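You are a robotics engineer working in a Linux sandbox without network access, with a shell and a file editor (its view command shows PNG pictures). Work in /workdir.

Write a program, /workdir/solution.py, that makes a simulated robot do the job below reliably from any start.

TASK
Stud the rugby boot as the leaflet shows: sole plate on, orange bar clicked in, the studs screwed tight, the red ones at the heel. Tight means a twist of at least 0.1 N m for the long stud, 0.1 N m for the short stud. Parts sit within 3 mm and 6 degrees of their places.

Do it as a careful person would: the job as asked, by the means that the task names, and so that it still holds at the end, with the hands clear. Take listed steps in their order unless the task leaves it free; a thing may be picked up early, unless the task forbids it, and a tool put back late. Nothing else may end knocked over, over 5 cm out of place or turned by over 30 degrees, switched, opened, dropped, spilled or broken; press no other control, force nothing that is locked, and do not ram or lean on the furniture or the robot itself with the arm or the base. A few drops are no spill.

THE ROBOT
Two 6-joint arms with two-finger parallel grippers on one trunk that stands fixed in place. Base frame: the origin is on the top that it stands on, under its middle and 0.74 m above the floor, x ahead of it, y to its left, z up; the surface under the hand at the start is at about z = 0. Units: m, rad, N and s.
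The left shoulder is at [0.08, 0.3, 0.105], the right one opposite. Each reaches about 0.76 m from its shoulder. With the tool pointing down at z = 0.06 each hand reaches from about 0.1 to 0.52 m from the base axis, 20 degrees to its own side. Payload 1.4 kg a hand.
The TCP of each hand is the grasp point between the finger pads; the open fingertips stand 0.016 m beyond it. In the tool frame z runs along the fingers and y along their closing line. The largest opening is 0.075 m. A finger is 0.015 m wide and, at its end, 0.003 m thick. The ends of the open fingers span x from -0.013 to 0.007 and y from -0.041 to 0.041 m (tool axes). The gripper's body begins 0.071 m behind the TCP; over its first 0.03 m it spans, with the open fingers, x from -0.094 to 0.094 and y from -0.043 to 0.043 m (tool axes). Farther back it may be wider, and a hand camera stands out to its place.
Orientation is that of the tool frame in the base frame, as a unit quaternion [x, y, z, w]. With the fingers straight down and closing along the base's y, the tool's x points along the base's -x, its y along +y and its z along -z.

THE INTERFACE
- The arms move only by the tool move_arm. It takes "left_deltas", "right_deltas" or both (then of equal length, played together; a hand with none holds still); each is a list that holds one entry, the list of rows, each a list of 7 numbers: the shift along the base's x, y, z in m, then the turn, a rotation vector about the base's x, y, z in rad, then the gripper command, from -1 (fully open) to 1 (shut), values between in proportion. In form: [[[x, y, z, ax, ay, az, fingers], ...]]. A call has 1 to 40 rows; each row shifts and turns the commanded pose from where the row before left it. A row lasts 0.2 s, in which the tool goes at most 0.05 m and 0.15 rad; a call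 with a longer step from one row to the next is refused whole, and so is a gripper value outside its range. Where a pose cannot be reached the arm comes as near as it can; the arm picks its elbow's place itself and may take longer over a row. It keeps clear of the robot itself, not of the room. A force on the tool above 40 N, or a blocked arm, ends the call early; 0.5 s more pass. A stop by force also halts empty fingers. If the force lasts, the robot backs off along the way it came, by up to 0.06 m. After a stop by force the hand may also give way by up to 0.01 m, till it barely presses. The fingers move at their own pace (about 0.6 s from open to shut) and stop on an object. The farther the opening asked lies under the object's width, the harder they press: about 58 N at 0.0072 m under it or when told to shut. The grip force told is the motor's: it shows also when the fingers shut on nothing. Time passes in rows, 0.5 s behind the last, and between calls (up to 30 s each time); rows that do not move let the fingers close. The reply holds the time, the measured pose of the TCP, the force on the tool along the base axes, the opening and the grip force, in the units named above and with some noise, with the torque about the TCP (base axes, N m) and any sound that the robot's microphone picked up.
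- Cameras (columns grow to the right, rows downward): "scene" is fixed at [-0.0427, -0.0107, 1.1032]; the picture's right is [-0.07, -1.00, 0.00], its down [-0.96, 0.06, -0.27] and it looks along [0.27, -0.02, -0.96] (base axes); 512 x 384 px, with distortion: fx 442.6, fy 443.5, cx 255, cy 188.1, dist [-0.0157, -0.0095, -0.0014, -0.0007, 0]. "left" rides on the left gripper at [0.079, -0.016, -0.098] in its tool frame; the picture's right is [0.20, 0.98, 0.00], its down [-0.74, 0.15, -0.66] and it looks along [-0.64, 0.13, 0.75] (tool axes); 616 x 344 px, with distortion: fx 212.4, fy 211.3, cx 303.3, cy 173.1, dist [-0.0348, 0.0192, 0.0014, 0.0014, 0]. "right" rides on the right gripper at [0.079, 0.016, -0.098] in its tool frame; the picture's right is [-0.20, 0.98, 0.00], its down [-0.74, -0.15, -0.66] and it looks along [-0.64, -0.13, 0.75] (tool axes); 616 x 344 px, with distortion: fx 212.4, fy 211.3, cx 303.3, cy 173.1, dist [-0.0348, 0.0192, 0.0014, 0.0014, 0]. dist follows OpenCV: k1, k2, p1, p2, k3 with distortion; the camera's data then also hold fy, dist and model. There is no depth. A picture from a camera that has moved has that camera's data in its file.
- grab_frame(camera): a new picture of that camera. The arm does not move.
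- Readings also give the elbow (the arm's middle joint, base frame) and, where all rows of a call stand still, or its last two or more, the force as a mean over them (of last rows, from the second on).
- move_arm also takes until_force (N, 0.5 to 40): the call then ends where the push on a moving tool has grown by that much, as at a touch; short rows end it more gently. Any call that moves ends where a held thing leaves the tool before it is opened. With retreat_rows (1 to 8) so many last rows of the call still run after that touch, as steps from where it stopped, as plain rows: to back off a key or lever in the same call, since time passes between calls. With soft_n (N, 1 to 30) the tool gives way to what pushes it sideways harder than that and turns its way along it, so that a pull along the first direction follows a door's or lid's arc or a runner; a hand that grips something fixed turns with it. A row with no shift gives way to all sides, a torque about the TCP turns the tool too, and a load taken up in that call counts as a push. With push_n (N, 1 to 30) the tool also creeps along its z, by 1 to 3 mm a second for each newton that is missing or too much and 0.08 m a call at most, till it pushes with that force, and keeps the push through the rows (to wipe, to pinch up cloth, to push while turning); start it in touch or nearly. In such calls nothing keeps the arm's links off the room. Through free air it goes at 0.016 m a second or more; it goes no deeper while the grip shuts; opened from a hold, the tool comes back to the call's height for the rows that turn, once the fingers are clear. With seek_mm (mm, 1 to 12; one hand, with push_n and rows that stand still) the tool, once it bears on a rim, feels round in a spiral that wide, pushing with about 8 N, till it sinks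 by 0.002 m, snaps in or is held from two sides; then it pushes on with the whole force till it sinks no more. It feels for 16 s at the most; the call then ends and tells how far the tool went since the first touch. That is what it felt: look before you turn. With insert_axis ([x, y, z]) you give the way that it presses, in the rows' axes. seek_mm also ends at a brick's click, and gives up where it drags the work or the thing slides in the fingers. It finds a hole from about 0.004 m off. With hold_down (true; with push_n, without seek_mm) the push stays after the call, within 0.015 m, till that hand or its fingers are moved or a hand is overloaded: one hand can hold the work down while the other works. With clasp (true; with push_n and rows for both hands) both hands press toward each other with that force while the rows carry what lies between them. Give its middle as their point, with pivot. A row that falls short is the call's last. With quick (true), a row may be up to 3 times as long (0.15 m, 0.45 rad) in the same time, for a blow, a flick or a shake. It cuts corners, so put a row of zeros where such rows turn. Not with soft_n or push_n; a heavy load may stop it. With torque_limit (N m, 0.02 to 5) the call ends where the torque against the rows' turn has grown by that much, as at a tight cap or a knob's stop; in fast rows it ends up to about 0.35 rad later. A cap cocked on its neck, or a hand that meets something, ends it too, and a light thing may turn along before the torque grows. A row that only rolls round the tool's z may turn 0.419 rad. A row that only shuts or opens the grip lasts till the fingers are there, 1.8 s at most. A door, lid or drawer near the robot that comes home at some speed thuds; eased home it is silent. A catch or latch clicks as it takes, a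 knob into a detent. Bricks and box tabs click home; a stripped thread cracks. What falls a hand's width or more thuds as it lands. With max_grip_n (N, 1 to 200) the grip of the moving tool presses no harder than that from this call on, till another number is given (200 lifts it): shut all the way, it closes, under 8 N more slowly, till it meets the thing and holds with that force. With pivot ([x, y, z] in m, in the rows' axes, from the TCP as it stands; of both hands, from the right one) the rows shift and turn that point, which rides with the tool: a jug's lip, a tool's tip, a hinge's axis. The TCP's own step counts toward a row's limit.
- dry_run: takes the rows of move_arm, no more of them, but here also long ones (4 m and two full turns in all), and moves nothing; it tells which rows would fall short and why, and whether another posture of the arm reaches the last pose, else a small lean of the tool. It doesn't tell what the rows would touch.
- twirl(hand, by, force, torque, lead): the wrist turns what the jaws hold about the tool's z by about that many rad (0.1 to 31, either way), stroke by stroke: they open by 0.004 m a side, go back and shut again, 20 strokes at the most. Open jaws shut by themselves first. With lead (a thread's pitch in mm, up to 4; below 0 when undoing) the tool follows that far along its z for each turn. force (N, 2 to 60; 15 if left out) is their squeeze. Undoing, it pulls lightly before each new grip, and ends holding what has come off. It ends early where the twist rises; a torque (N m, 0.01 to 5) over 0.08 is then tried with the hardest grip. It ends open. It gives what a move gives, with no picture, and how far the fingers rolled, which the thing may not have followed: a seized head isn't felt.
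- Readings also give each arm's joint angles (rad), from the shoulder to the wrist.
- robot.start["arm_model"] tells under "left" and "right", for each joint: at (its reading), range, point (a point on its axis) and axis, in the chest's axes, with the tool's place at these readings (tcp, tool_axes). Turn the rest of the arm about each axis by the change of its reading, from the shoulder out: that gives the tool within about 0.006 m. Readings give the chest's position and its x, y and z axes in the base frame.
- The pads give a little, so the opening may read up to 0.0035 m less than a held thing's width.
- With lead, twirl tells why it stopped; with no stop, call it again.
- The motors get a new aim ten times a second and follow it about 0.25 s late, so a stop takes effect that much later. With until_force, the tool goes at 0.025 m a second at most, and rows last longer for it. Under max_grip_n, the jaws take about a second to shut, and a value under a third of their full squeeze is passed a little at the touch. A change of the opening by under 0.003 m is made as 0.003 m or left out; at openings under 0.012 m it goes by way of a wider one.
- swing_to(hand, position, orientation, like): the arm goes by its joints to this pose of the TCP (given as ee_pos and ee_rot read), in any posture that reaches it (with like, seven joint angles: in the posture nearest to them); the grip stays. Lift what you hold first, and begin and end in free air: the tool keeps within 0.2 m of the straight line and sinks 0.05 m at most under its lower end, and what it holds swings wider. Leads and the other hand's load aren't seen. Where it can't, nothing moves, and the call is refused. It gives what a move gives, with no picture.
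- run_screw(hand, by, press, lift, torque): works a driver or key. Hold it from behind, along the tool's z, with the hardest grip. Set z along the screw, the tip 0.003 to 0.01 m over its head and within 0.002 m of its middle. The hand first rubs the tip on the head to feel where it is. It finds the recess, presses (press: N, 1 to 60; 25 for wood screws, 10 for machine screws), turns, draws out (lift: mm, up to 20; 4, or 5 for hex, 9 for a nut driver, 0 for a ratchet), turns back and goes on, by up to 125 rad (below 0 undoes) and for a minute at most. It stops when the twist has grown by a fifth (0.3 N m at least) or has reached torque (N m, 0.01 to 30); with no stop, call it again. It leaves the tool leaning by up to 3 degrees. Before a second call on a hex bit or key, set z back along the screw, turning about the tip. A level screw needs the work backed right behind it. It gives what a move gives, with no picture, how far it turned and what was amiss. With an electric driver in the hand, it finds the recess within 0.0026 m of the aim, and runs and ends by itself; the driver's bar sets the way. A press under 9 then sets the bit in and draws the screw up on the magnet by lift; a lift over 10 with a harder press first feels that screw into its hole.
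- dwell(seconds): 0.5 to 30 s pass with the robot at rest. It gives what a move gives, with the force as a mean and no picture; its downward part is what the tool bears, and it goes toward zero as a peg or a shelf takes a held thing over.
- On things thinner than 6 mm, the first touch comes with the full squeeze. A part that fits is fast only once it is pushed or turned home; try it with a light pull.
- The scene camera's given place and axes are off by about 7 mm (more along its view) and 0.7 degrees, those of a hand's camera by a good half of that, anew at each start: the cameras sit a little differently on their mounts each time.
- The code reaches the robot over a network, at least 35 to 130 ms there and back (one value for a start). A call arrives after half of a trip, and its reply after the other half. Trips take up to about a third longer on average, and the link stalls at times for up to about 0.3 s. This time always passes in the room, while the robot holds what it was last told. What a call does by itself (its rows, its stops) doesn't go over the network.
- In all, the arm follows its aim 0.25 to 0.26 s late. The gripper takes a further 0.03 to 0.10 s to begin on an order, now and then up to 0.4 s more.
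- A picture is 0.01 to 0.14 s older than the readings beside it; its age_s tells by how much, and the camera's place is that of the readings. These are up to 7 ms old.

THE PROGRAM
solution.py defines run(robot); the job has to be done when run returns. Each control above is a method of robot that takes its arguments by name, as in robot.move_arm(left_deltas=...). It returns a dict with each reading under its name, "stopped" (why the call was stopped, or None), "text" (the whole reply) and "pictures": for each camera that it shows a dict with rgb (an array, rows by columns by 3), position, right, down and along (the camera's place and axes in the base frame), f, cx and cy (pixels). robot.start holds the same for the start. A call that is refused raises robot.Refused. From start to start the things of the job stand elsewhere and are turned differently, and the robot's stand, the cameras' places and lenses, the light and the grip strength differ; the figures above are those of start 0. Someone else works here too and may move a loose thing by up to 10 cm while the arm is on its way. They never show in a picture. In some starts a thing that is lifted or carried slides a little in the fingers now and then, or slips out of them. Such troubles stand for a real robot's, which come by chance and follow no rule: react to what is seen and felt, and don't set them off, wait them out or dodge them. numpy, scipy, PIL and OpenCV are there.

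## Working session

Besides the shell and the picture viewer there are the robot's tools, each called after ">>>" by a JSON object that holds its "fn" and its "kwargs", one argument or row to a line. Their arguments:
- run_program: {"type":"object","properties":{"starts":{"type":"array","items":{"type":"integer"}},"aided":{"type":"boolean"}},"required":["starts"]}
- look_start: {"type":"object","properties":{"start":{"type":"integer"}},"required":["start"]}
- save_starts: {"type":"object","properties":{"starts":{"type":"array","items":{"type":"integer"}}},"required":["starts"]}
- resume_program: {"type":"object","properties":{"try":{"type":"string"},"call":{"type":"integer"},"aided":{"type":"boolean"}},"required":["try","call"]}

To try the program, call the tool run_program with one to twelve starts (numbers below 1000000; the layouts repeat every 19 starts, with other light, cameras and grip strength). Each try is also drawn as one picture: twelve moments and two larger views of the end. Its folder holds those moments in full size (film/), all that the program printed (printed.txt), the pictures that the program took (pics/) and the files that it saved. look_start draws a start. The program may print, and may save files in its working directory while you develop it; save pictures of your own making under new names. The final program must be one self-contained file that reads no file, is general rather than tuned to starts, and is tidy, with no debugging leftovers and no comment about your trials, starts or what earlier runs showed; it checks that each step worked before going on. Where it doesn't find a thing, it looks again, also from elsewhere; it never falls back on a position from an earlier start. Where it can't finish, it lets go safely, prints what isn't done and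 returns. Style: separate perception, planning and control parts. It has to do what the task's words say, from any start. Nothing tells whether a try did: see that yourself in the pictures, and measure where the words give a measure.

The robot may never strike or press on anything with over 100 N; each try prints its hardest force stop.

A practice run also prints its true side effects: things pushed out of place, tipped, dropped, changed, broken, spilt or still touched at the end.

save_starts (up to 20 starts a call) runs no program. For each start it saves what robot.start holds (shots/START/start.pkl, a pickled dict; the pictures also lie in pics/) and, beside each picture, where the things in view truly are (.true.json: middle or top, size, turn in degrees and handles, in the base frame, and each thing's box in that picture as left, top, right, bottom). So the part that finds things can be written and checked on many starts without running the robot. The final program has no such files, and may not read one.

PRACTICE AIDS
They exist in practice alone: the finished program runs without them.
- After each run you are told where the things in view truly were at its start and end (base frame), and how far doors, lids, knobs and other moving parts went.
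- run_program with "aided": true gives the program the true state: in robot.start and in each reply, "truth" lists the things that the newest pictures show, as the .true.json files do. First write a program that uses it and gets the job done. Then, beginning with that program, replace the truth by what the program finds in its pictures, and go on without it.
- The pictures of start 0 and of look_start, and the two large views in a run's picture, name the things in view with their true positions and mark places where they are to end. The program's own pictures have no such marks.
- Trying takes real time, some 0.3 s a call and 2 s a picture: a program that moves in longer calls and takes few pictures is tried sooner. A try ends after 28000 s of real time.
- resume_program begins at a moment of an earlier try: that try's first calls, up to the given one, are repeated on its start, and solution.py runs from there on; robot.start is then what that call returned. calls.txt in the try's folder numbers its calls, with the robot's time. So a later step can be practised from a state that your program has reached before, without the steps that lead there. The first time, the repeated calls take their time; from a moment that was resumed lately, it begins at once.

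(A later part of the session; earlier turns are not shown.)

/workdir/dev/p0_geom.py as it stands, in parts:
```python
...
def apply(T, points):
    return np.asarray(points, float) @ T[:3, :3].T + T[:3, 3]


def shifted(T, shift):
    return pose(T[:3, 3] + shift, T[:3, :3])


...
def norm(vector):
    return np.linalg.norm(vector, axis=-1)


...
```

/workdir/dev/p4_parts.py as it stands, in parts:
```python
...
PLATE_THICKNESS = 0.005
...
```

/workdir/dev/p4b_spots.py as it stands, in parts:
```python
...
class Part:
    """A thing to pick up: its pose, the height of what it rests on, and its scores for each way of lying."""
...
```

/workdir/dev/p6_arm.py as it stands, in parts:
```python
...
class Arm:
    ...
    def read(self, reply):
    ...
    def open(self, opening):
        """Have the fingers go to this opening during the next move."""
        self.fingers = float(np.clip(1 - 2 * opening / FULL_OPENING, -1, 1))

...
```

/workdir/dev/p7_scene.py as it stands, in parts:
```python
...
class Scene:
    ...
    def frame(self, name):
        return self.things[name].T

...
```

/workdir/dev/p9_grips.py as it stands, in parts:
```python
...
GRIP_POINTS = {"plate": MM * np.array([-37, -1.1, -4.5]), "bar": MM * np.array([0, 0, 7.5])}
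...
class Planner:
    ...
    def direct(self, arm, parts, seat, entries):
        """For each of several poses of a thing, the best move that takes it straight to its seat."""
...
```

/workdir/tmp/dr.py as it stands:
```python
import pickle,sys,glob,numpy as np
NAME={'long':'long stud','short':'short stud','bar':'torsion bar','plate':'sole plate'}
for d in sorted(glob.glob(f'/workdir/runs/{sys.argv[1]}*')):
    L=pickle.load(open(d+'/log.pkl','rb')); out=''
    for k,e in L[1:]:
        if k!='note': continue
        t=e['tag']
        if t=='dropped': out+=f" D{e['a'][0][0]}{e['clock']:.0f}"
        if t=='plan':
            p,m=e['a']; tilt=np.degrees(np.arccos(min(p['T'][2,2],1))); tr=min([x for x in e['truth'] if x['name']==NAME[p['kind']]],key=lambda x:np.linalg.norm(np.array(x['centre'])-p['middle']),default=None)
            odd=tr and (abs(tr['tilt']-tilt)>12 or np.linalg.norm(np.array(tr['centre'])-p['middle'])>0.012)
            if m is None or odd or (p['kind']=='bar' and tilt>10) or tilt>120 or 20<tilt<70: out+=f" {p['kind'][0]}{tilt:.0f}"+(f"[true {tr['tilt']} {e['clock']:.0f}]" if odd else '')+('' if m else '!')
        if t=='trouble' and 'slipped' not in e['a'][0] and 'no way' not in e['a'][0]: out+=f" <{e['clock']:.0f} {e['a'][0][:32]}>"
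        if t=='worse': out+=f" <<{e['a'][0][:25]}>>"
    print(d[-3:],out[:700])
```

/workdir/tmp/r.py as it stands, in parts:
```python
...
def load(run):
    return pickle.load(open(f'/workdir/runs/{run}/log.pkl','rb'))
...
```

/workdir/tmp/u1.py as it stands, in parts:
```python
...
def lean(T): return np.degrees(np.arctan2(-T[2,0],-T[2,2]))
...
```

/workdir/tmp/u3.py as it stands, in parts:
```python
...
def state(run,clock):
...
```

```bash
cd /workdir && python tmp/dr.py 045; cat tmp/n.py; python tmp/n.py 045_start106 dropped plan trouble worse "not there" gone overview gripped | cut -c1-260 | tail -40
```

```text
103  Db150 b0[true 0 170]! b0[true 0 184]! b0[true 0 199]! b0[true 0 214]! b0[true 0 230]! b0[true 0 245]!
105  Dp112 Dl292 Dl345 <501 the fingers missed the red stud> <590 the fingers missed the red stud> <619 the fingers missed the red stud> <648 the fingers missed the red stud> l49[true 100 660] <683 the fingers missed the red stud> l49[true 100 696] <716 the fingers missed the red stud> l49[true 100 728] <750 the fingers missed the red stud>
106  Db148 b0[true 0 166]! b0[true 0 182]! b0[true 0 198]! b0[true 0 214]! b0[true 0 229]! b0[true 0 245]!
107  Dp122 Db299 b0[true 0 319]! b0[true 0 334]! b0[true 0 349]! b0[true 0 364]! b0[true 0 379]! b0[true 0 394]!
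110  Dp190 Dl416 Dl466 <685 the stud's thread does not catch> Ds883 Ds941 <989 stopped in row 4 (right hand): t> s49[true 106 1187]
111  Db161 b0[true 0 180]! b0[true 0 195]! b0[true 0 210]! b0[true 0 225]! b0[true 0 240]! b0[true 0 255]!
t95  Dp106 p0! p0! p0! p0! p0! p0!
t97  Dp116 p0! p0! p0! p0! p0! p0!
# usage: n.py run [tagfilter...]   compact view of notes
import pickle,sys,numpy as np
from scipy.spatial.transform import Rotation
NAME={'long':'long stud','short':'short stud','bar':'torsion bar','plate':'sole plate'}
def lean(T): return np.degrees(np.arctan2(-T[2,0],-T[2,2]))
def f(x):
    if x is None or isinstance(x,(str,bool,int,np.bool_)): return str(x)
    if isinstance(x,dict):
        if 'hand' in x: return f"{x['hand'][0].upper()} m{x['merit']:.2f} {lean(x['take']):.0f}>{lean(x['leave']):.0f}{'' if x['final'] else ' ST '+str((x['leave'][:2,3]*1000).round().astype(int).tolist())}"
        T=x['T']; a=T[:,0] if x['kind'] in('bar','plate') else T[:,2]
        return f"{x['kind']}{(x['middle']*1000).round().astype(int).tolist()} y{np.degrees(np.arctan2(a[1],a[0])):.0f} t{np.degrees(np.arccos(min(T[2,2],1))):.0f} s{x['score']:.0f}"
    x=np.asarray(x,float)
    if x.shape==(4,4): return f"T{(x[:3,3]*1000).round(1).tolist()}{np.degrees(Rotation.from_matrix(x[:3,:3]).as_euler('yxz')).round(1).tolist()}"
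    return str((x*1000).round(1).tolist()).replace(' ','')
for run in sys.argv[1].split(','):
    L=pickle.load(open(f'/workdir/runs/{run}/log.pkl','rb')); kind=None; print('==',run); P=None
    for k,e in L:
        if k!='note': continue
        for x in e['a']:
            if isinstance(x,dict) and 'kind' in x: kind=x['kind']
            if isinstance(x,dict) and 'hand' in x: hand=x['hand']
        if len(sys.argv)>2 and not any(e['tag'].startswith(t) for t in sys.argv[2:]): continue
        if e['tag']=='stroke' and e['a'][0]%35 and not e['a'][4]: continue
        if e['tag']=='tap': e['a']=e['a'][1:3]
        a=e['a']; P=e['tools'][hand][:3,3] if kind else None
        if e['tag']=='plan': P=a[0]['middle']
        if e['tag']=='in hand' and a[2] is not None: D=np.linalg.inv(a[1])@a[2]; a=[a[0],D]+a[4:]
        ts=[t for t in e['truth'] if kind and t['name']==NAME[kind]]; s=''
        if ts: t=min(ts,key=lambda t:np.linalg.norm(np.array(t['centre'])-P)); s=f" || {[round(c*1000) for c in t['centre']]} y{t['yaw']:.0f} t{t['tilt']}"
        print(f"{e['clock']:.0f} {e['tag']}:",*map(f,a),s)
== 045_start106
88 plan: plate[262, 444, 17] y-22 t0 s0 L m1.34 35>35  || [256, 443, 15] y-21 t0
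105 gripped: 13.4  || [256, 443, 15] y-21 t0
129 plan: bar[298, 233, 7] y59 t0 s90 L m0.47 -30>-30 ST [229, 274]  || [294, 235, 7] y-121 t0
141 gripped: 13.2  || [292, 237, 7] y-135 t0
148 dropped: bar 7 [226.4,278.7,80.8]  || [247, 271, 7] y-124 t0
148 trouble: it slipped from the fingers  || [247, 271, 7] y-124 t0
166 plan: bar[373, 137, 149] y90 t0 s93 None  || [247, 271, 7] y-124 t0
166 trouble: there is no way to grip the orange bar  || [247, 271, 7] y-124 t0
182 plan: bar[373, 135, 149] y90 t0 s95 None  || [247, 271, 7] y-124 t0
182 trouble: there is no way to grip the orange bar  || [247, 271, 7] y-124 t0
198 plan: bar[373, 137, 149] y-90 t0 s94 None  || [247, 271, 7] y-124 t0
198 trouble: there is no way to grip the orange bar  || [247, 271, 7] y-124 t0
214 plan: bar[373, 136, 149] y90 t0 s95 None  || [247, 271, 7] y-124 t0
214 trouble: there is no way to grip the orange bar  || [247, 271, 7] y-124 t0
229 plan: bar[373, 137, 149] y-90 t0 s93 None  || [247, 271, 7] y-124 t0
229 trouble: there is no way to grip the orange bar  || [247, 271, 7] y-124 t0
245 plan: bar[373, 135, 149] y90 t0 s92 None  || [247, 271, 7] y-124 t0
245 trouble: there is no way to grip the orange bar  || [247, 271, 7] y-124 t0
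```

```bash
cd /workdir && diff <(cat $(cat parts.txt)) <(sed '/^import pickle/,$d' tmp/sol_043.py) | head -220
```

```text
197,200d196
<     def shrunk(self, by):
<         half = self.half - (by, by, 0)
<         return Box(self.T, -half, half)
< 
858,865d853
<     @property
<     def reach(self):
<         """How far round a point it is looked for."""
<         return 0.35 * self.radius + 0.004
< 
<     def rests(self):
<         return [(self.lying(tilt, roll), doubt) for tilt, roll, doubt in self.attitudes]
< 
874c862
<                   ((100, 30, 0), (106, 0, 0.5), (180, 0, 6), (49, 30, 6), (0, 0, 6))),
---
>                   ((100, 30, 0), (106, 0, 0.5), (180, 0, 6), (49, 30, 6))),
876c864
<                    ((90, 30, 0), (105, 30, 1.5), (112, 0, 1.5), (180, 0, 6), (49, 30, 6), (0, 0, 6))),
---
>                    ((90, 30, 0), (105, 30, 1.5), (112, 0, 1.5), (180, 0, 6), (49, 30, 6))),
1050d1037
< ALOFT = 0.1          # what lies higher lies on the boot
1072c1059
<         return "plate" in self.things and self.frame("plate")[2, 3] > ALOFT
---
>         return "plate" in self.things and self.frame("plate")[2, 3] > 0.1
1194,1198d1180
<     def in_holder(self, points):
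<         if "holder" not in self.things:
<             return np.zeros(points.shape[:-1], bool)
<         return (abs(apply(inv(self.frame("holder")), points)[..., :2]) < HOLDER_HALF).all(-1) & (points[..., 2] < ALOFT)
< 
1200,1201c1182,1185
<         """The height of the table, the holder or the fitted plate under points."""
<         return np.where(points[..., 2] > ALOFT, self.frame("boot")[2, 3], HOLDER_TOP * self.in_holder(points))
---
>         """The height of the table, or of the holder, under points."""
>         if "holder" not in self.things:
>             return 0 * points[..., 2]
>         return HOLDER_TOP * (abs(apply(inv(self.frame("holder")), points)[..., :2]) < HOLDER_HALF).all(-1)
1219,1226d1202
<     def strays(self, view, kind):
<         """The point, if any, where a small part has fallen onto the fitted plate."""
<         piece, view, T = PIECES[kind], self.unobstructed(view, "plate"), self.frame("plate")
<         points = apply(T, plan_grid(((-0.125, 0.125), (-0.036, 0.04)), 2 * piece.reach).reshape(-1, 3) + 0.01 * Z)
<         parts = [locate(view, kind, point, T[2, 3], piece.rests()[:1], piece.reach) for point in points]
<         best = max(parts, key=lambda part: part.score)
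<         return [best.middle] if best.score > piece.enough else []
< 
1257,1258c1233,1236
<         rests = piece.rests() + ([] if kind == "bar" else [(pose(), 0 if self.in_holder(point) else 99)])
<         part = locate(view, kind, point, float(self.ground(point)), rests, piece.reach, earlier.evidence if earlier else 0)
---
>         ground = float(self.ground(point))
>         rests = [(piece.lying(tilt, roll), doubt) for tilt, roll, doubt in piece.attitudes]
>         rests += [] if kind == "bar" else [(pose(), 0 if ground else 99)]
>         part = locate(view, kind, point, ground, rests, 0.35 * piece.radius + 0.004, earlier.evidence if earlier else 0)
1281c1259
<         pitches, slides = np.arange(-12, 13) * (0.04 if kind in STUD_LENGTH else 0.004), np.repeat(np.arange(-20, 21) * 0.7, 3)
---
>         pitches, slides = np.arange(-12, 13) * 0.04, np.repeat(np.arange(-20, 21) * 0.7, 3)
1394c1372
< def rightings(part):
---
> def rightings(part, toward=1):
1403c1381
<             if tipped[2, 2] - part.T[2, 2] > 0.6:
---
>             if toward * (tipped[2, 2] - part.T[2, 2]) > 0.6:
1421d1398
<         self.leeway = 0.0          # how far a finger may push small loose things aside
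1425,1426c1402
<         boxes = [box.shrunk(self.leeway * (name == "holder")) for name, own in self.scene.furniture().items()
<                  if not (part and name == part.kind) for box in own]
---
>         boxes = [box for name, own in self.scene.furniture().items() if not (part and name == part.kind) for box in own]
1435c1411
<                     radii.append(PIECES[kind].radius - self.leeway)
---
>                     radii.append(PIECES[kind].radius)
1515,1516c1491
<             bottom = apply(part.T, PIECES[part.kind].model.corners)[:, 2].min()
<             lying, outline = pose((*-part.middle[:2], -bottom)) @ part.T, np.zeros((1, 3))
---
>             lying, outline = pose((*-part.middle[:2], -part.ground)) @ part.T, np.zeros((1, 3))
1539,1559d1513
<     def moves(self, part, seat):
<         """Moves that bring a thing to its seat or, if those are hard, to a place from where they are easier."""
<         entries = {arm: None if part.kind in GRIP_POINTS else self.entries(arm, seat[:3, 3]) for arm in self.arms}
<         moves = [self.direct(arm, [part], seat, entries[arm])[0] for arm in self.arms]
<         if max(move.merit for move in moves) < GOOD_EASE:
<             places = self.stagings(part)
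<             onward = np.max([[move.merit for move in self.direct(arm, [part] + places, seat, entries[arm])[1:]]
<                              for arm in self.arms], axis=0)
<             moves.append(self.shift(part, places, onward, *takes(part, direct=False)))
<         return moves
< 
<     def tippings(self, part):
<         """Moves that tip an upset thing back or, if those are hard, bring it to a place where they are easier."""
<         places, ways = self.stagings(part), rightings(part)
<         moves = [self.shift(part, places, 1 + 0.01 * np.sin(np.arange(len(places))), *ways)]
<         if moves[0] is None or moves[0].merit < 0.5 * GOOD_EASE:
<             tools = np.array([place.T for place in places]).reshape(-1, 1, 4, 4) @ inv(part.T) @ ways[0]
<             onward = np.max([self.ease(arm, tools, ways[1], part).max(1) for arm in self.arms], axis=0)
<             moves.append(self.shift(part, places, onward, *takes(part, direct=False)))
<         return moves
< 
1561,1567c1515,1527
<         """The best next move for a thing on its way to its seat; None if there is none."""
<         for self.leeway in (0, 0.004, 0.008):
<             moves = [move for move in (self.tippings(part) if part.upset else self.moves(part, seat)) if move and move.merit > 0]
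<             if moves:
<                 break
<         self.leeway = 0.0
<         return max(moves, key=lambda move: move.merit, default=None)
---
>         """The best move that brings a thing to its seat, or else to a place from where one does. None if there is none."""
>         if part.upset:
>             places = self.stagings(part)
>             moves = [self.shift(part, places, 1 + 0.01 * np.sin(np.arange(len(places))), *rightings(part))]
>         else:
>             entries = {arm: None if part.kind in GRIP_POINTS else self.entries(arm, seat[:3, 3]) for arm in self.arms}
>             moves = [self.direct(arm, [part], seat, entries[arm])[0] for arm in self.arms]
>             if max(move.merit for move in moves) < GOOD_EASE:
>                 places = self.stagings(part)
>                 onward = np.max([[move.merit for move in self.direct(arm, [part] + places, seat, entries[arm])[1:]]
>                                  for arm in self.arms], axis=0)
>                 moves.append(self.shift(part, places, onward, *takes(part, direct=False)))
>         return max((move for move in moves if move and move.merit > 0), key=lambda move: move.merit, default=None)
1866c1826
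<         q, trim, start = self.q, np.zeros(6), apply(self.tool, spot)
---
>         q, trim, snaps, start = self.q, np.zeros(6), self.snaps, apply(self.tool, spot)
1870c1830
<             if self.snaps or stopped or norm(apply(self.tool, spot) - start) > 0.012:
---
>             if self.snaps > snaps or stopped or norm(apply(self.tool, spot) - start) > 0.012:
1873c1833
<         note("pressed", force / 1000, bool(self.snaps), trim, apply(self.tool, spot) - start)
---
>         note("pressed", force / 1000, self.snaps > snaps, trim, apply(self.tool, spot) - start)
1899c1859
<         self.carried, self.slipped, self.turn = None, False, 0
---
>         self.carried, self.turn = None, 0
1961,1965c1921
<         """Places at which to look for a thing: on the boot after a slip, then those known, then those in new overviews."""
<         slipped, self.slipped = self.slipped, False
<         view = slipped and kind in PIECES and self.go_look(self.scene.frame("plate")[:3, 3], 0.17)
<         if view:
<             yield from self.scene.strays(view, kind)
---
>         """Places at which to look for a thing: first those known, then those that new overviews show."""
2093,2094c2049
<         self.slipped = bool(self.carried) and not len(self.carried[1].arm.load)
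<         if self.carried and not self.slipped:
---
>         if self.carried and len(self.carried[1].arm.load):
2156,2157c2111
<         """Dip one corner of the bar into the slot, slide it into the slot's corner, and lay the bar down.
<         Returns whether the slot's side stopped it."""
---
>         """Dip one corner of the bar into the slot, slide it into the slot's corner, and lay the bar down."""
2181,2183d2134
<             if (apply(arm.tool, corner) - apply(T, corner)) @ across > 0.0045:
<                 return False
<         return True
2189,2199c2140,2151
<         if not any(arm.snaps for arm in self.arms):
<             move = self.fetch("bar", seat)
<             for _ in range(3):
<                 held = self.present()
<                 if self.tuck_in(move.arm, seat(), held):
<                     move.arm.press(apply(held, 0.002 * Z), 36)
<                     break
<                 move.arm.rise(0.02)
<             if not move.arm.snaps:
<                 raise Trouble("the orange bar has not clicked in")
<             self.let_go(move.arm, move.opening)
---
>         move = self.fetch("bar", seat)
>         arm, snaps = move.arm, move.arm.snaps
>         for _ in range(4):
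>             held = self.present()
>             self.tuck_in(arm, seat(), held)
>             if arm.snaps == snaps:
>                 arm.press(apply(held, 0.002 * Z), 36)
>             if arm.snaps > snaps:
>                 break
>             arm.rise(0.02)
>         else:
>             raise Trouble("the orange bar has not clicked in")
2200a2153
>         self.let_go(arm, move.opening)
2275c2228
<         """Turn a stud stroke by stroke till it bears a twist without giving; three times over, if that comes early."""
---
>         """Turn a stud stroke by stroke till it bears a twist without giving."""
2292c2245
<         friction, patience, stalls = arm.friction, 1, 0
---
>         friction, patience = arm.friction, 1
2298a2252,2253
>             elif self.stroke(arm, stud, turn, yaw - STROKE):
>                 break
2300,2303c2255
<                 tight = self.stroke(arm, stud, turn, yaw - STROKE)
<                 patience, stalls = 1, (stalls + 1) * tight
<                 if stalls > (0 if stud.height < 0.001 else 2):
<                     break
---
>                 patience = 1
2345a2298
> 
```

```bash
cd /workdir && python tmp/n.py 045_start95,045_start97 dropped plan trouble worse "not there" gone overview gripped | cut -c1-200 | awk 'NR<9 || (NR>17 && NR<27)'; python tmp/n.py 045_start105 dropped plan trouble worse "not there" gone overview gripped floor "at part"| cut -c1-200 | tail -52; cat tmp/u3.py; cat tmp/v.py
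```

```text
== 045_start95
86 plan: plate[506, 337, 17] y-9 t0 s0 L m1.43 30>30  || [509, 336, 15] y-9 t0
102 gripped: 13.4  || [510, 337, 15] y-8 t0
106 dropped: plate 4 [479.3,217.2,183.8]  || [533, 270, 11] y-16 t9
106 trouble: it slipped from the fingers  || [533, 270, 11] y-16 t9
113 overview: plate  || [533, 270, 11] y-16 t9
167 plan: plate[535, 273, 13] y-15 t9 s0 L m1.45 29>30  || [533, 270, 11] y-16 t9
181 plan: plate[572, 226, 3] y-11 t0 s0 None  || [571, 222, 3] y-11 t0
389 plan: plate[572, 226, 3] y-11 t0 s0 None  || [571, 222, 3] y-11 t0
389 trouble: there is no way to grip the sole plate  || [571, 222, 3] y-11 t0
== 045_start97
91 plan: plate[736, -158, 17] y-111 t0 s0 R m0.11 45>45 ST [359, 69]  || [735, -157, 15] y-112 t0
112 gripped: 46.4  || [740, -157, 16] y-112 t1
116 dropped: plate 0 [690.9,-246.4,191.4]  || [736, -158, 15] y-112 t0
116 trouble: it slipped from the fingers  || [736, -158, 15] y-112 t0
125 overview: plate  || [736, -158, 15] y-112 t0
180 plan: plate[737, -159, 16] y-112 t0 s0 R m0.11 45>45 ST [359, 69]  || [736, -158, 15] y-112 t0
216 plan: bar[191, 172, 7] y-121 t0 s109 L m1.34 35>35  || [189, 168, 7] y-121 t0
226 at part: bar[191, 171, 7] y-120 t0 s51 0.8 [0.3,-0.3,-0.4]  || [189, 168, 7] y-121 t0
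227 gripped: 12.7  || [189, 168, 7] y-121 t0
261 plan: long[254, -65, 8] y123 t100 s48 R m0.73 -30>70  || [252, -69, 9] y122 t100
285 floor: -1.9  || [252, -69, 9] y122 t100
285 at part: long[253, -68, 8] y120 t100 s44 0.5 [-0.2,0.4,-0.8]  || [252, -69, 9] y122 t100
286 gripped: 18.3  || [250, -70, 9] y120 t100
292 dropped: long 8 [297.0,71.7,171.0]  || [288, 157, 9] y97 t100
292 trouble: it slipped from the fingers  || [288, 157, 9] y97 t100
324 plan: long[420, -429, 8] y85 t100 s41 R m0.73 -30>70  || [415, -436, 9] y85 t100
338 floor: -3.8  || [415, -436, 9] y85 t100
338 at part: long[419, -432, 8] y86 t100 s49 1.1 [1.0,0.7,-2.6]  || [415, -436, 9] y85 t100
339 gripped: 18.4  || [413, -436, 9] y84 t100
345 dropped: long 10 [496.4,-82.5,206.3]  || [551, -156, 9] y177 t100
345 trouble: it slipped from the fingers  || [551, -156, 9] y177 t100
358 overview: long  || [551, -156, 9] y177 t100
426 plan: long[286, 159, 8] y-167 t100 s44 L m0.82 -30>70  || [288, 157, 9] y97 t100
444 floor: -0.5  || [288, 157, 9] y97 t100
444 at part: long[289, 160, 8] y-168 t100 s42 0.2 [0.3,-0.1,0.7]  || [288, 157, 9] y97 t100
446 gripped: 18.4  || [290, 156, 9] y97 t101
483 plan: long[557, -153, 8] y-2 t100 s28 R m0.32 30>30 ST [235, -6]  || [551, -156, 9] y177 t100
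496 at part: long[554, -150, 8] y-2 t100 s51 0.4 [-0.0,-0.0,0.8]  || [551, -156, 9] y177 t100
498 gripped: 0.0  || [574, -171, 9] y93 t100
501 trouble: the fingers missed the red stud  || [574, -171, 9] y93 t100
514 not there: long [554.3,-150.3,8.0]  || [574, -171, 9] y93 t100
514 overview: long  || [574, -171, 9] y93 t100
575 plan: long[573, -170, 8] y-88 t100 s27 R m0.25 35>35 ST [222, 50]  || [574, -171, 9] y93 t100
585 at part: long[572, -171, 8] y-89 t100 s29 0.7 [-0.7,-0.6,-0.1]  || [574, -171, 9] y93 t100
588 gripped: 6.7  || [577, -170, 9] y-168 t91
590 trouble: the fingers missed the red stud  || [576, -172, 9] y108 t100
603 plan: long[577, -171, 8] y-72 t100 s29 R m0.08 45>45 ST [191, 170]  || [576, -172, 9] y108 t100
614 at part: long[574, -173, 8] y-73 t100 s35 0.3 [0.8,-0.1,0.9]  || [576, -172, 9] y108 t100
616 gripped: 6.7  || [580, -175, 10] y-71 t82
619 trouble: the fingers missed the red stud  || [580, -177, 9] y106 t100
632 plan: long[579, -175, 9] y-63 t106 s34 R m0.05 45>45 ST [230, 168]  || [580, -177, 9] y106 t100
643 at part: long[577, -177, 8] y-72 t100 s36 0.6 [0.6,0.1,1.1]  || [580, -177, 9] y106 t100
645 gripped: 0.0  || [584, -180, 9] y101 t98
648 trouble: the fingers missed the red stud  || [584, -180, 9] y90 t100
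660 plan: long[575, -183, 12] y143 t49 s28 R m0.11 30>30 ST [233, -52]  || [584, -180, 9] y90 t100
669 plan: long[578, -179, 9] y18 t106 s24 R m0.21 30>30 ST [407, -417]  || [584, -180, 9] y90 t100
679 at part: long[580, -180, 9] y14 t106 s27 0.3 [-1.1,-0.5,-1.9]  || [584, -180, 9] y90 t100
680 gripped: 0.0  || [585, -181, 9] y91 t100
683 trouble: the fingers missed the red stud  || [585, -181, 9] y91 t100
696 plan: long[576, -183, 12] y151 t49 s28 R m0.04 50>50 ST [230, 35]  || [585, -181, 9] y91 t100
711 at part: long[571, -184, 12] y148 t49 s15 0.2 [2.1,-0.0,1.5]  || [585, -181, 9] y91 t100
713 gripped: 0.0  || [585, -181, 9] y91 t100
716 trouble: the fingers missed the red stud  || [585, -181, 9] y91 t100
728 plan: long[575, -184, 12] y148 t49 s26 R m0.04 30>30 ST [234, -52]  || [585, -181, 9] y91 t100
736 plan: long[578, -179, 9] y30 t106 s21 R m0.07 30>30 ST [403, -505]  || [585, -181, 9] y91 t100
746 at part: long[582, -178, 9] y31 t106 s22 0.5 [-1.0,0.7,-0.5]  || [585, -181, 9] y91 t100
747 gripped: 0.4  || [585, -180, 9] y93 t94
750 trouble: the fingers missed the red stud  || [585, -181, 9] y92 t100
exec(open('/workdir/tmp/u1.py').read().split("if __name__")[0])
def state(run,clock):
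    L=load(run); job=Job(FakeRobot(L[0][1])); arms={a.hand:a for a in job.arms}; sc=job.scene; first=None
    for k,e in L[1:]:
        if e['clock']>clock+0.5: break
        if k=='view' and e['hand']: arms[e['hand']].calibration.values=e['values']
        if k=='play': a=arms[e['hand']]; a.q,a.opening=e['q'],e['opening']
        if k=='note':
            first=first or e
            for n,T in e['things'].items(): sc.things[n]=Thing(n,T,[1e-4]*6)
    sc.fixtures['rest']=[Box(first['things']['plate'],*e) for e in PLATE_REST]; sc.fixtures['board']=[Box(sc.frame('boot'),*BACKBOARD)]
    return job
def names(job): return [k for k,v in job.scene.furniture().items() if k!='plate' for b in v]+['balls']
if __name__=='__main__':
  job=state('039_start21',91); pl=job.planner; P=Part('plate',job.scene.frame('plate'),0.012); N=names(job)
  print('leaflet',job.scene.frame('leaflet'))
  tools,ops,awk=takes(P,False)
  for arm in job.arms:
    obs=pl.obstacles(arm,P,True); res=[]
    for T,op in zip(tools,ops):
        q=arm.motors(np.array([T,shifted(T,0.04*Z)])); sl=arm.chain.slack(q).min()
        if sl<-0.1: continue
        sh=arm.shape(op,()); g=sh.gaps(q,obs); r=g/sh.margins; i,k=np.unravel_index(r.argmin(),r.shape); b=sh.balls(q)[i,k]; d=[o.distance(b[None])[0] for o in obs]
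        print(arm.hand,T[:3,3],'yaw %.0f lean %.0f op %.0f slack %.2f gap %.1f ball %d/%d'%(np.degrees(yaw_of(T)),lean(T),op*1000,sl,g[i,k]*1000,k,len(sh.tool)),N[np.argmin(d)],q[0].round(2))
# usage: v.py run t0 t1 [cols] [scale] : hand views in a time window
import pickle,sys,numpy as np,cv2
L=pickle.load(open(f'/workdir/runs/{sys.argv[1]}/log.pkl','rb')); a,b=map(float,sys.argv[2:4]); cols=int(sys.argv[4]) if len(sys.argv)>4 else 2; s=float(sys.argv[5]) if len(sys.argv)>5 else 1
ims=[]
for k,e in L[1:]:
    if k=='view' and e['hand'] and a<=e['clock']<=b:
        im=cv2.resize(cv2.imdecode(e['pic']['rgb'],1),None,fx=s,fy=s,interpolation=cv2.INTER_CUBIC); cv2.putText(im,f"{e['clock']:.0f} {e['hand']}",(2,14),0,0.5,(255,255,0),1,cv2.LINE_AA); ims.append(im)
while len(ims)%cols: ims.append(ims[0]*0)
cv2.imwrite('/workdir/tmp/a.png',np.vstack([np.hstack(ims[i:i+cols]) for i in range(0,len(ims),cols)])[...,::-1]); print(len(ims))
```

```bash
cd /workdir && cat > tmp/sl.py <<'E'
# real slips in unforced runs: what was carried, where the tool was, how long since the grip, where the thing ended
import pickle,sys,glob,numpy as np
NAME={'long':'long stud','short':'short stud','bar':'torsion bar','plate':'sole plate'}
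for pre in sys.argv[1:]:
  for d in sorted(glob.glob(f'/workdir/runs/{pre}*')):
    try: L=pickle.load(open(d+'/log.pkl','rb'))
    except Exception: continue
    g=None; kind=None
    for i,(k,e) in enumerate(L[1:],1):
        if k=='note' and e['tag']=='plan': kind=e['a'][0]['kind']; mid=e['a'][0]['middle']
        if k=='note' and e['tag']=='gripped': g=e['clock']
        if k=='play' and isinstance(e['stopped'],str) and 'slipped' in e['stopped']:
            ts=[t for t in e['truth'] if t['name']==NAME[kind]]; P=e['tool'][:3,3]
            t=min(ts,key=lambda t:np.linalg.norm(np.array(t['centre'])[:2]-P[:2]),default=None)
            print(d[-12:],kind,'tag',e['tag'],'dt %.0f'%(e['clock']-g),'from',mid.round(3),'tool',P.round(3),'op %.1f'%(e['opening']*1000),t and (t['centre'],t['tilt']),e['text'][:90])
E
python tmp/sl.py 033 034 035 036 037 038 039 040 041 042 043
```

```text
/040_start26 plate tag gripped dt 4 from [0.511 0.453 0.017] tool [0.353 0.472 0.095] op 0.0 ([0.434, 0.476, 0.014], 4) stopped in row 6 (left hand): the held thing left the tool; the commanded pose is now the 
/040_start26 plate tag gripped dt 2 from [0.437 0.476 0.016] tool [0.408 0.501 0.051] op 0.0 ([0.466, 0.536, 0.012], 7) stopped in row 4 (left hand): the held thing left the tool; the commanded pose is now the 
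/041_start59 plate tag gripped dt 2 from [0.376 0.144 0.004] tool [0.354 0.073 0.055] op 0.0 ([0.378, 0.15, 0.003], 0) 
/041_start59 plate tag gripped dt 4 from [0.376 0.149 0.004] tool [0.416 0.197 0.145] op 0.0 ([0.394, 0.155, 0.003], 0) stopped in row 6 (right hand): the held thing left the tool; the commanded pose is now the
/041_start59 plate tag gripped dt 6 from [0.393 0.154 0.004] tool [0.356 0.073 0.021] op 0.0 ([0.374, 0.128, 0.003], 0) stopped in row 3 (right hand): the held thing left the tool; the commanded pose is now the
/041_start66 plate tag gripped dt 6 from [0.284 0.403 0.017] tool [0.37  0.12  0.204] op 0.0 ([0.445, 0.284, 0.009], 3) stopped in row 16 (left hand): the held thing left the tool; the commanded pose is now the
/041_start68 plate tag gripped dt 2 from [0.257 0.444 0.017] tool [0.213 0.459 0.068] op 0.0 ([0.253, 0.441, 0.015], 0) stopped in row 6 (left hand): the held thing left the tool; the commanded pose is now the 
/041_start69 plate tag gripped dt 8 from [0.287 0.282 0.017] tool [0.243 0.167 0.161] op 0.0 ([0.306, 0.257, 0.015], 0) stopped in row 25 (left hand): the held thing left the tool; the commanded pose is now the
/043_start81 short tag gripped dt 4 from [ 0.32  -0.362  0.008] tool [ 0.372 -0.264  0.094] op 0.0 ([0.392, -0.311, 0.009], 90) stopped in row 7 (right hand): the held thing left the tool; the commanded pose is now the
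/043_start84 long tag gripped dt 5 from [ 0.248 -0.462  0.008] tool [ 0.386 -0.399  0.095] op 0.0 ([0.369, -0.38, 0.009], 100) stopped in row 7 (right hand): the held thing left the tool; the commanded pose is now the
```

```bash
cd /workdir && python tmp/n.py 045_start97 dropped plan trouble worse "not there" gone overview gripped | cut -c1-200 | head -14; python tmp/v.py 045_start105 478 590 2 1
```

```text
== 045_start97
91 plan: plate[736, -158, 17] y-111 t0 s0 R m0.11 45>45 ST [359, 69]  || [735, -157, 15] y-112 t0
112 gripped: 46.4  || [740, -157, 16] y-112 t1
116 dropped: plate 0 [690.9,-246.4,191.4]  || [736, -158, 15] y-112 t0
116 trouble: it slipped from the fingers  || [736, -158, 15] y-112 t0
125 overview: plate  || [736, -158, 15] y-112 t0
180 plan: plate[737, -159, 16] y-112 t0 s0 R m0.11 45>45 ST [359, 69]  || [736, -158, 15] y-112 t0
202 gripped: 46.4  || [741, -158, 15] y-113 t0
231 plan: plate[361, 146, 4] y-61 t0 s0 R m0.01 20>20 ST [361, 71]  || [361, 144, 3] y-61 t0
258 gripped: 46.4  || [362, 145, 3] y-61 t0
270 plan: plate[356, 143, 3] y-60 t0 s0 None  || [356, 141, 3] y-61 t0
270 trouble: there is no way to grip the sole plate  || [356, 141, 3] y-61 t0
298 plan: plate[356, 142, 3] y-60 t0 s0 None  || [356, 141, 3] y-61 t0
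298 trouble: there is no way to grip the sole plate  || [356, 141, 3] y-61 t0
14
```

View /workdir/tmp/a.png

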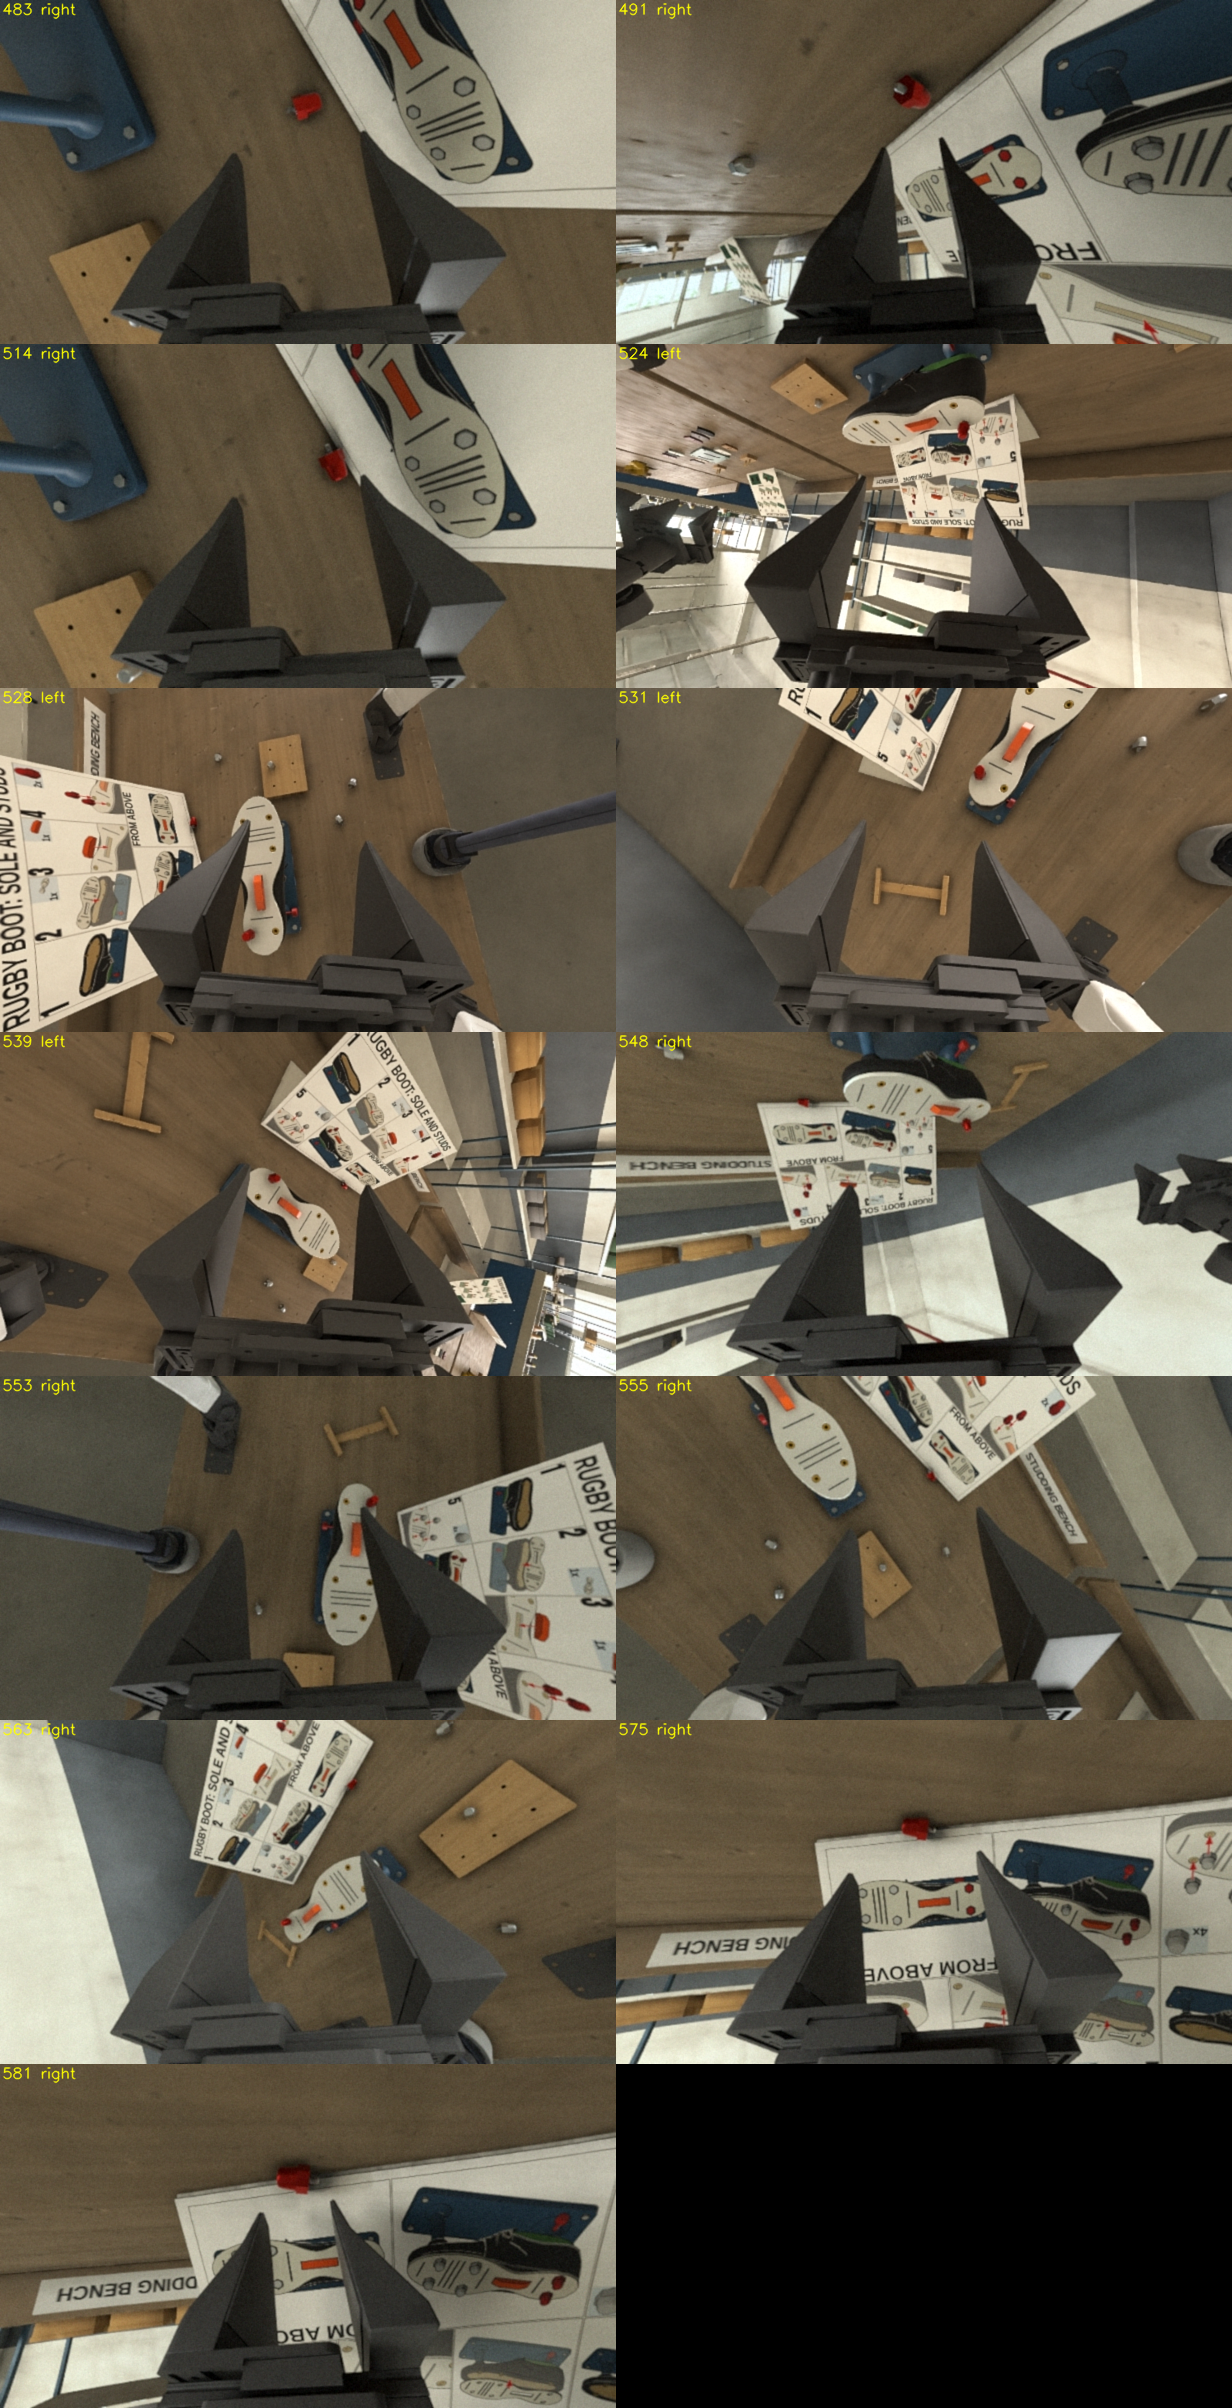

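```bash
cd /workdir && cat tmp/u1.py | head -40; cat > tmp/u11.py <<'E'
exec(open("/workdir/tmp/u3.py").read().split("\nif __name__")[0])
for run,t in (('045_start97',231),('045_start97',270),('045_start95',181)):
    job=state(run,t); sc=job.scene; T=sc.frame('plate')
    L=load(run); e=[e for k,e in L[1:] if k=='note' and e['tag']=='plan' and e['clock']<=t+0.5][-1]
    for a in job.arms: a.q=a.rest; a.opening=0.075
    for x in e['truth']:
        if x['name'] in KN: sc.spots[KN[x['name']]].append(np.array(x['centre']))
    g=apply(T,GRIP_POINTS['plate']*(1,1,0))[2]-PLATE_THICKNESS
    for lift in (0,-g,-g+0.001):
        P=Part('plate',shifted(T,lift*Z),g+lift); t0=time.time()
        ms=[job.planner.direct(a,[P],sc.frame('boot'),None)[0] for a in job.arms]
        print(run,t,'ground %.1f lift %.1f'%(g*1000,lift*1000),[(m.arm.hand,round(m.merit,2),round(lean(m.take))) for m in ms])
E
python tmp/u11.py
```

```text
exec(open('/workdir/tmp/r.py').read())
NAME={'long':'long stud','short':'short stud','bar':'torsion bar'}; KN={v:k for k,v in NAME.items()}
def world(n):
    f=[f for f in sorted(glob.glob('/workdir/tmp/sv_*.pkl')) if int(f.split('start')[1][:-4])%19==n][-1]
    d=pickle.load(open(f,'rb')); st=pickle.load(open(f'/workdir/shots/{n}/start.pkl','rb')); job=Job(FakeRobot(st)); sc=job.scene
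    h=[t for t in d['truth'] if t['name']=='stud holder'][0]; off=(np.array(h['centre'])-d['things0']['holder'][:3,3])*(1,1,0)
    for k,T in d['things0'].items(): sc.things[k]=Thing(k,shifted(T,off),[1]*6)
    sc.fixtures['rest']=[Box(sc.frame('plate'),*e) for e in PLATE_REST]; sc.fixtures['board']=[Box(sc.frame('boot'),*BACKBOARD)]
    for a in job.arms: a.q=a.rest
    parts=[]
    for t in d['truth']:
        k=KN.get(t['name'])
        if not k: continue
        c=np.array(t['centre']); yaw=np.radians(66 if n==5 and t['tilt']==104 else t['yaw'])
        if any(norm((p.middle-c)[:2])<0.012 for p in parts): continue
        if k=='bar': P=Part(k,flat_pose(*c[:2],yaw),0)
        elif t['tilt']<10: P=Part(k,flat_pose(*c[:2],yaw,0.015),0.015)
        else: P=Part(k,flat_pose(*c[:2],yaw)@PIECES[k].lying(t['tilt'],30),0)
        parts.append(P)
    return job,sorted(parts,key=lambda p:['bar','long','short'].index(p.kind))
def lean(T): return np.degrees(np.arctan2(-T[2,0],-T[2,2]))
def explain(pl,m,P):
    out=f"{P.kind} {(P.middle[:2]*1000).round()} yawoff {np.degrees(wrap(heading(np.cross(m.take[:3,1],Z))-heading(P.T[:,0 if P.kind in GRIP_POINTS else 2]))):.0f} roll {m.take[2,1]:.2f}"
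    for T in (m.take,m.leave):
        q=m.arm.motors(np.array([T,shifted(T,0.04*Z)])); sh=m.arm.shape(m.opening,()); obs=pl.obstacles(m.arm,P,True); sl=m.arm.chain.slack(q).min()
        out+=f' | slack {sl:.2f}'
        if sl>-0.5:
            g=sh.gaps(q,obs); r=(g/sh.margins); i,k=np.unravel_index(r.argmin(),r.shape); b=sh.balls(q)[i,k]; d=[o.distance(b[None])[0]-sh.radii[k] for o in obs]
            out+=f' gap {g[i,k]*1000:.1f} ball {k}'+(str(sh.tool[k,:3].round(3)) if k<len(sh.tool) else '')+(f' obs {np.argmin(d)}/{len(d)}' if min(d)<g[i,k]+1e-6 else ' self/table')
    return out
def steps(n):
    job,parts=world(n); sc=job.scene; B=sc.frame('boot'); h=0
    for i,P in enumerate([Part('plate',sc.frame('plate'),0.012)]+parts):
        sc.spots={k:[p.middle for p in parts[max(i-1,0):] if p.kind==k] for k in PIECES}
        seat=B if P.kind=='plate' else B@BAR_SEAT if P.kind=='bar' else B@pose(HOLES[min(h,5)])
        yield job,P,seat
        if P.kind=='plate': sc.things['plate'].T=B
        else: sc.fitted(P.kind,seat); h+=P.kind!='bar'
if __name__=='__main__':
  only=[a for a in sys.argv[1:] if not a.isdigit()]
045_start97 231 ground -1.5 lift 0.0 [('left', np.float64(-4.84), 50), ('right', np.float64(-0.05), 35)]
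045_start97 231 ground -1.5 lift 1.5 [('left', np.float64(-4.84), 50), ('right', np.float64(0.64), 35)]
045_start97 231 ground -1.5 lift 2.5 [('left', np.float64(-4.84), 50), ('right', np.float64(1.17), 35)]
045_start97 270 ground -1.9 lift 0.0 [('left', np.float64(-4.94), 50), ('right', np.float64(-0.19), 30)]
045_start97 270 ground -1.9 lift 1.9 [('left', np.float64(-4.94), 50), ('right', np.float64(0.67), 30)]
045_start97 270 ground -1.9 lift 2.9 [('left', np.float64(-4.94), 50), ('right', np.float64(1.17), 35)]
045_start95 181 ground -1.9 lift 0.0 [('left', np.float64(-0.15), 20), ('right', np.float64(-7.0), 25)]
045_start95 181 ground -1.9 lift 1.9 [('left', np.float64(0.69), 25), ('right', np.float64(-7.0), 25)]
045_start95 181 ground -1.9 lift 2.9 [('left', np.float64(1.22), 25), ('right', np.float64(-7.0), 25)]
```

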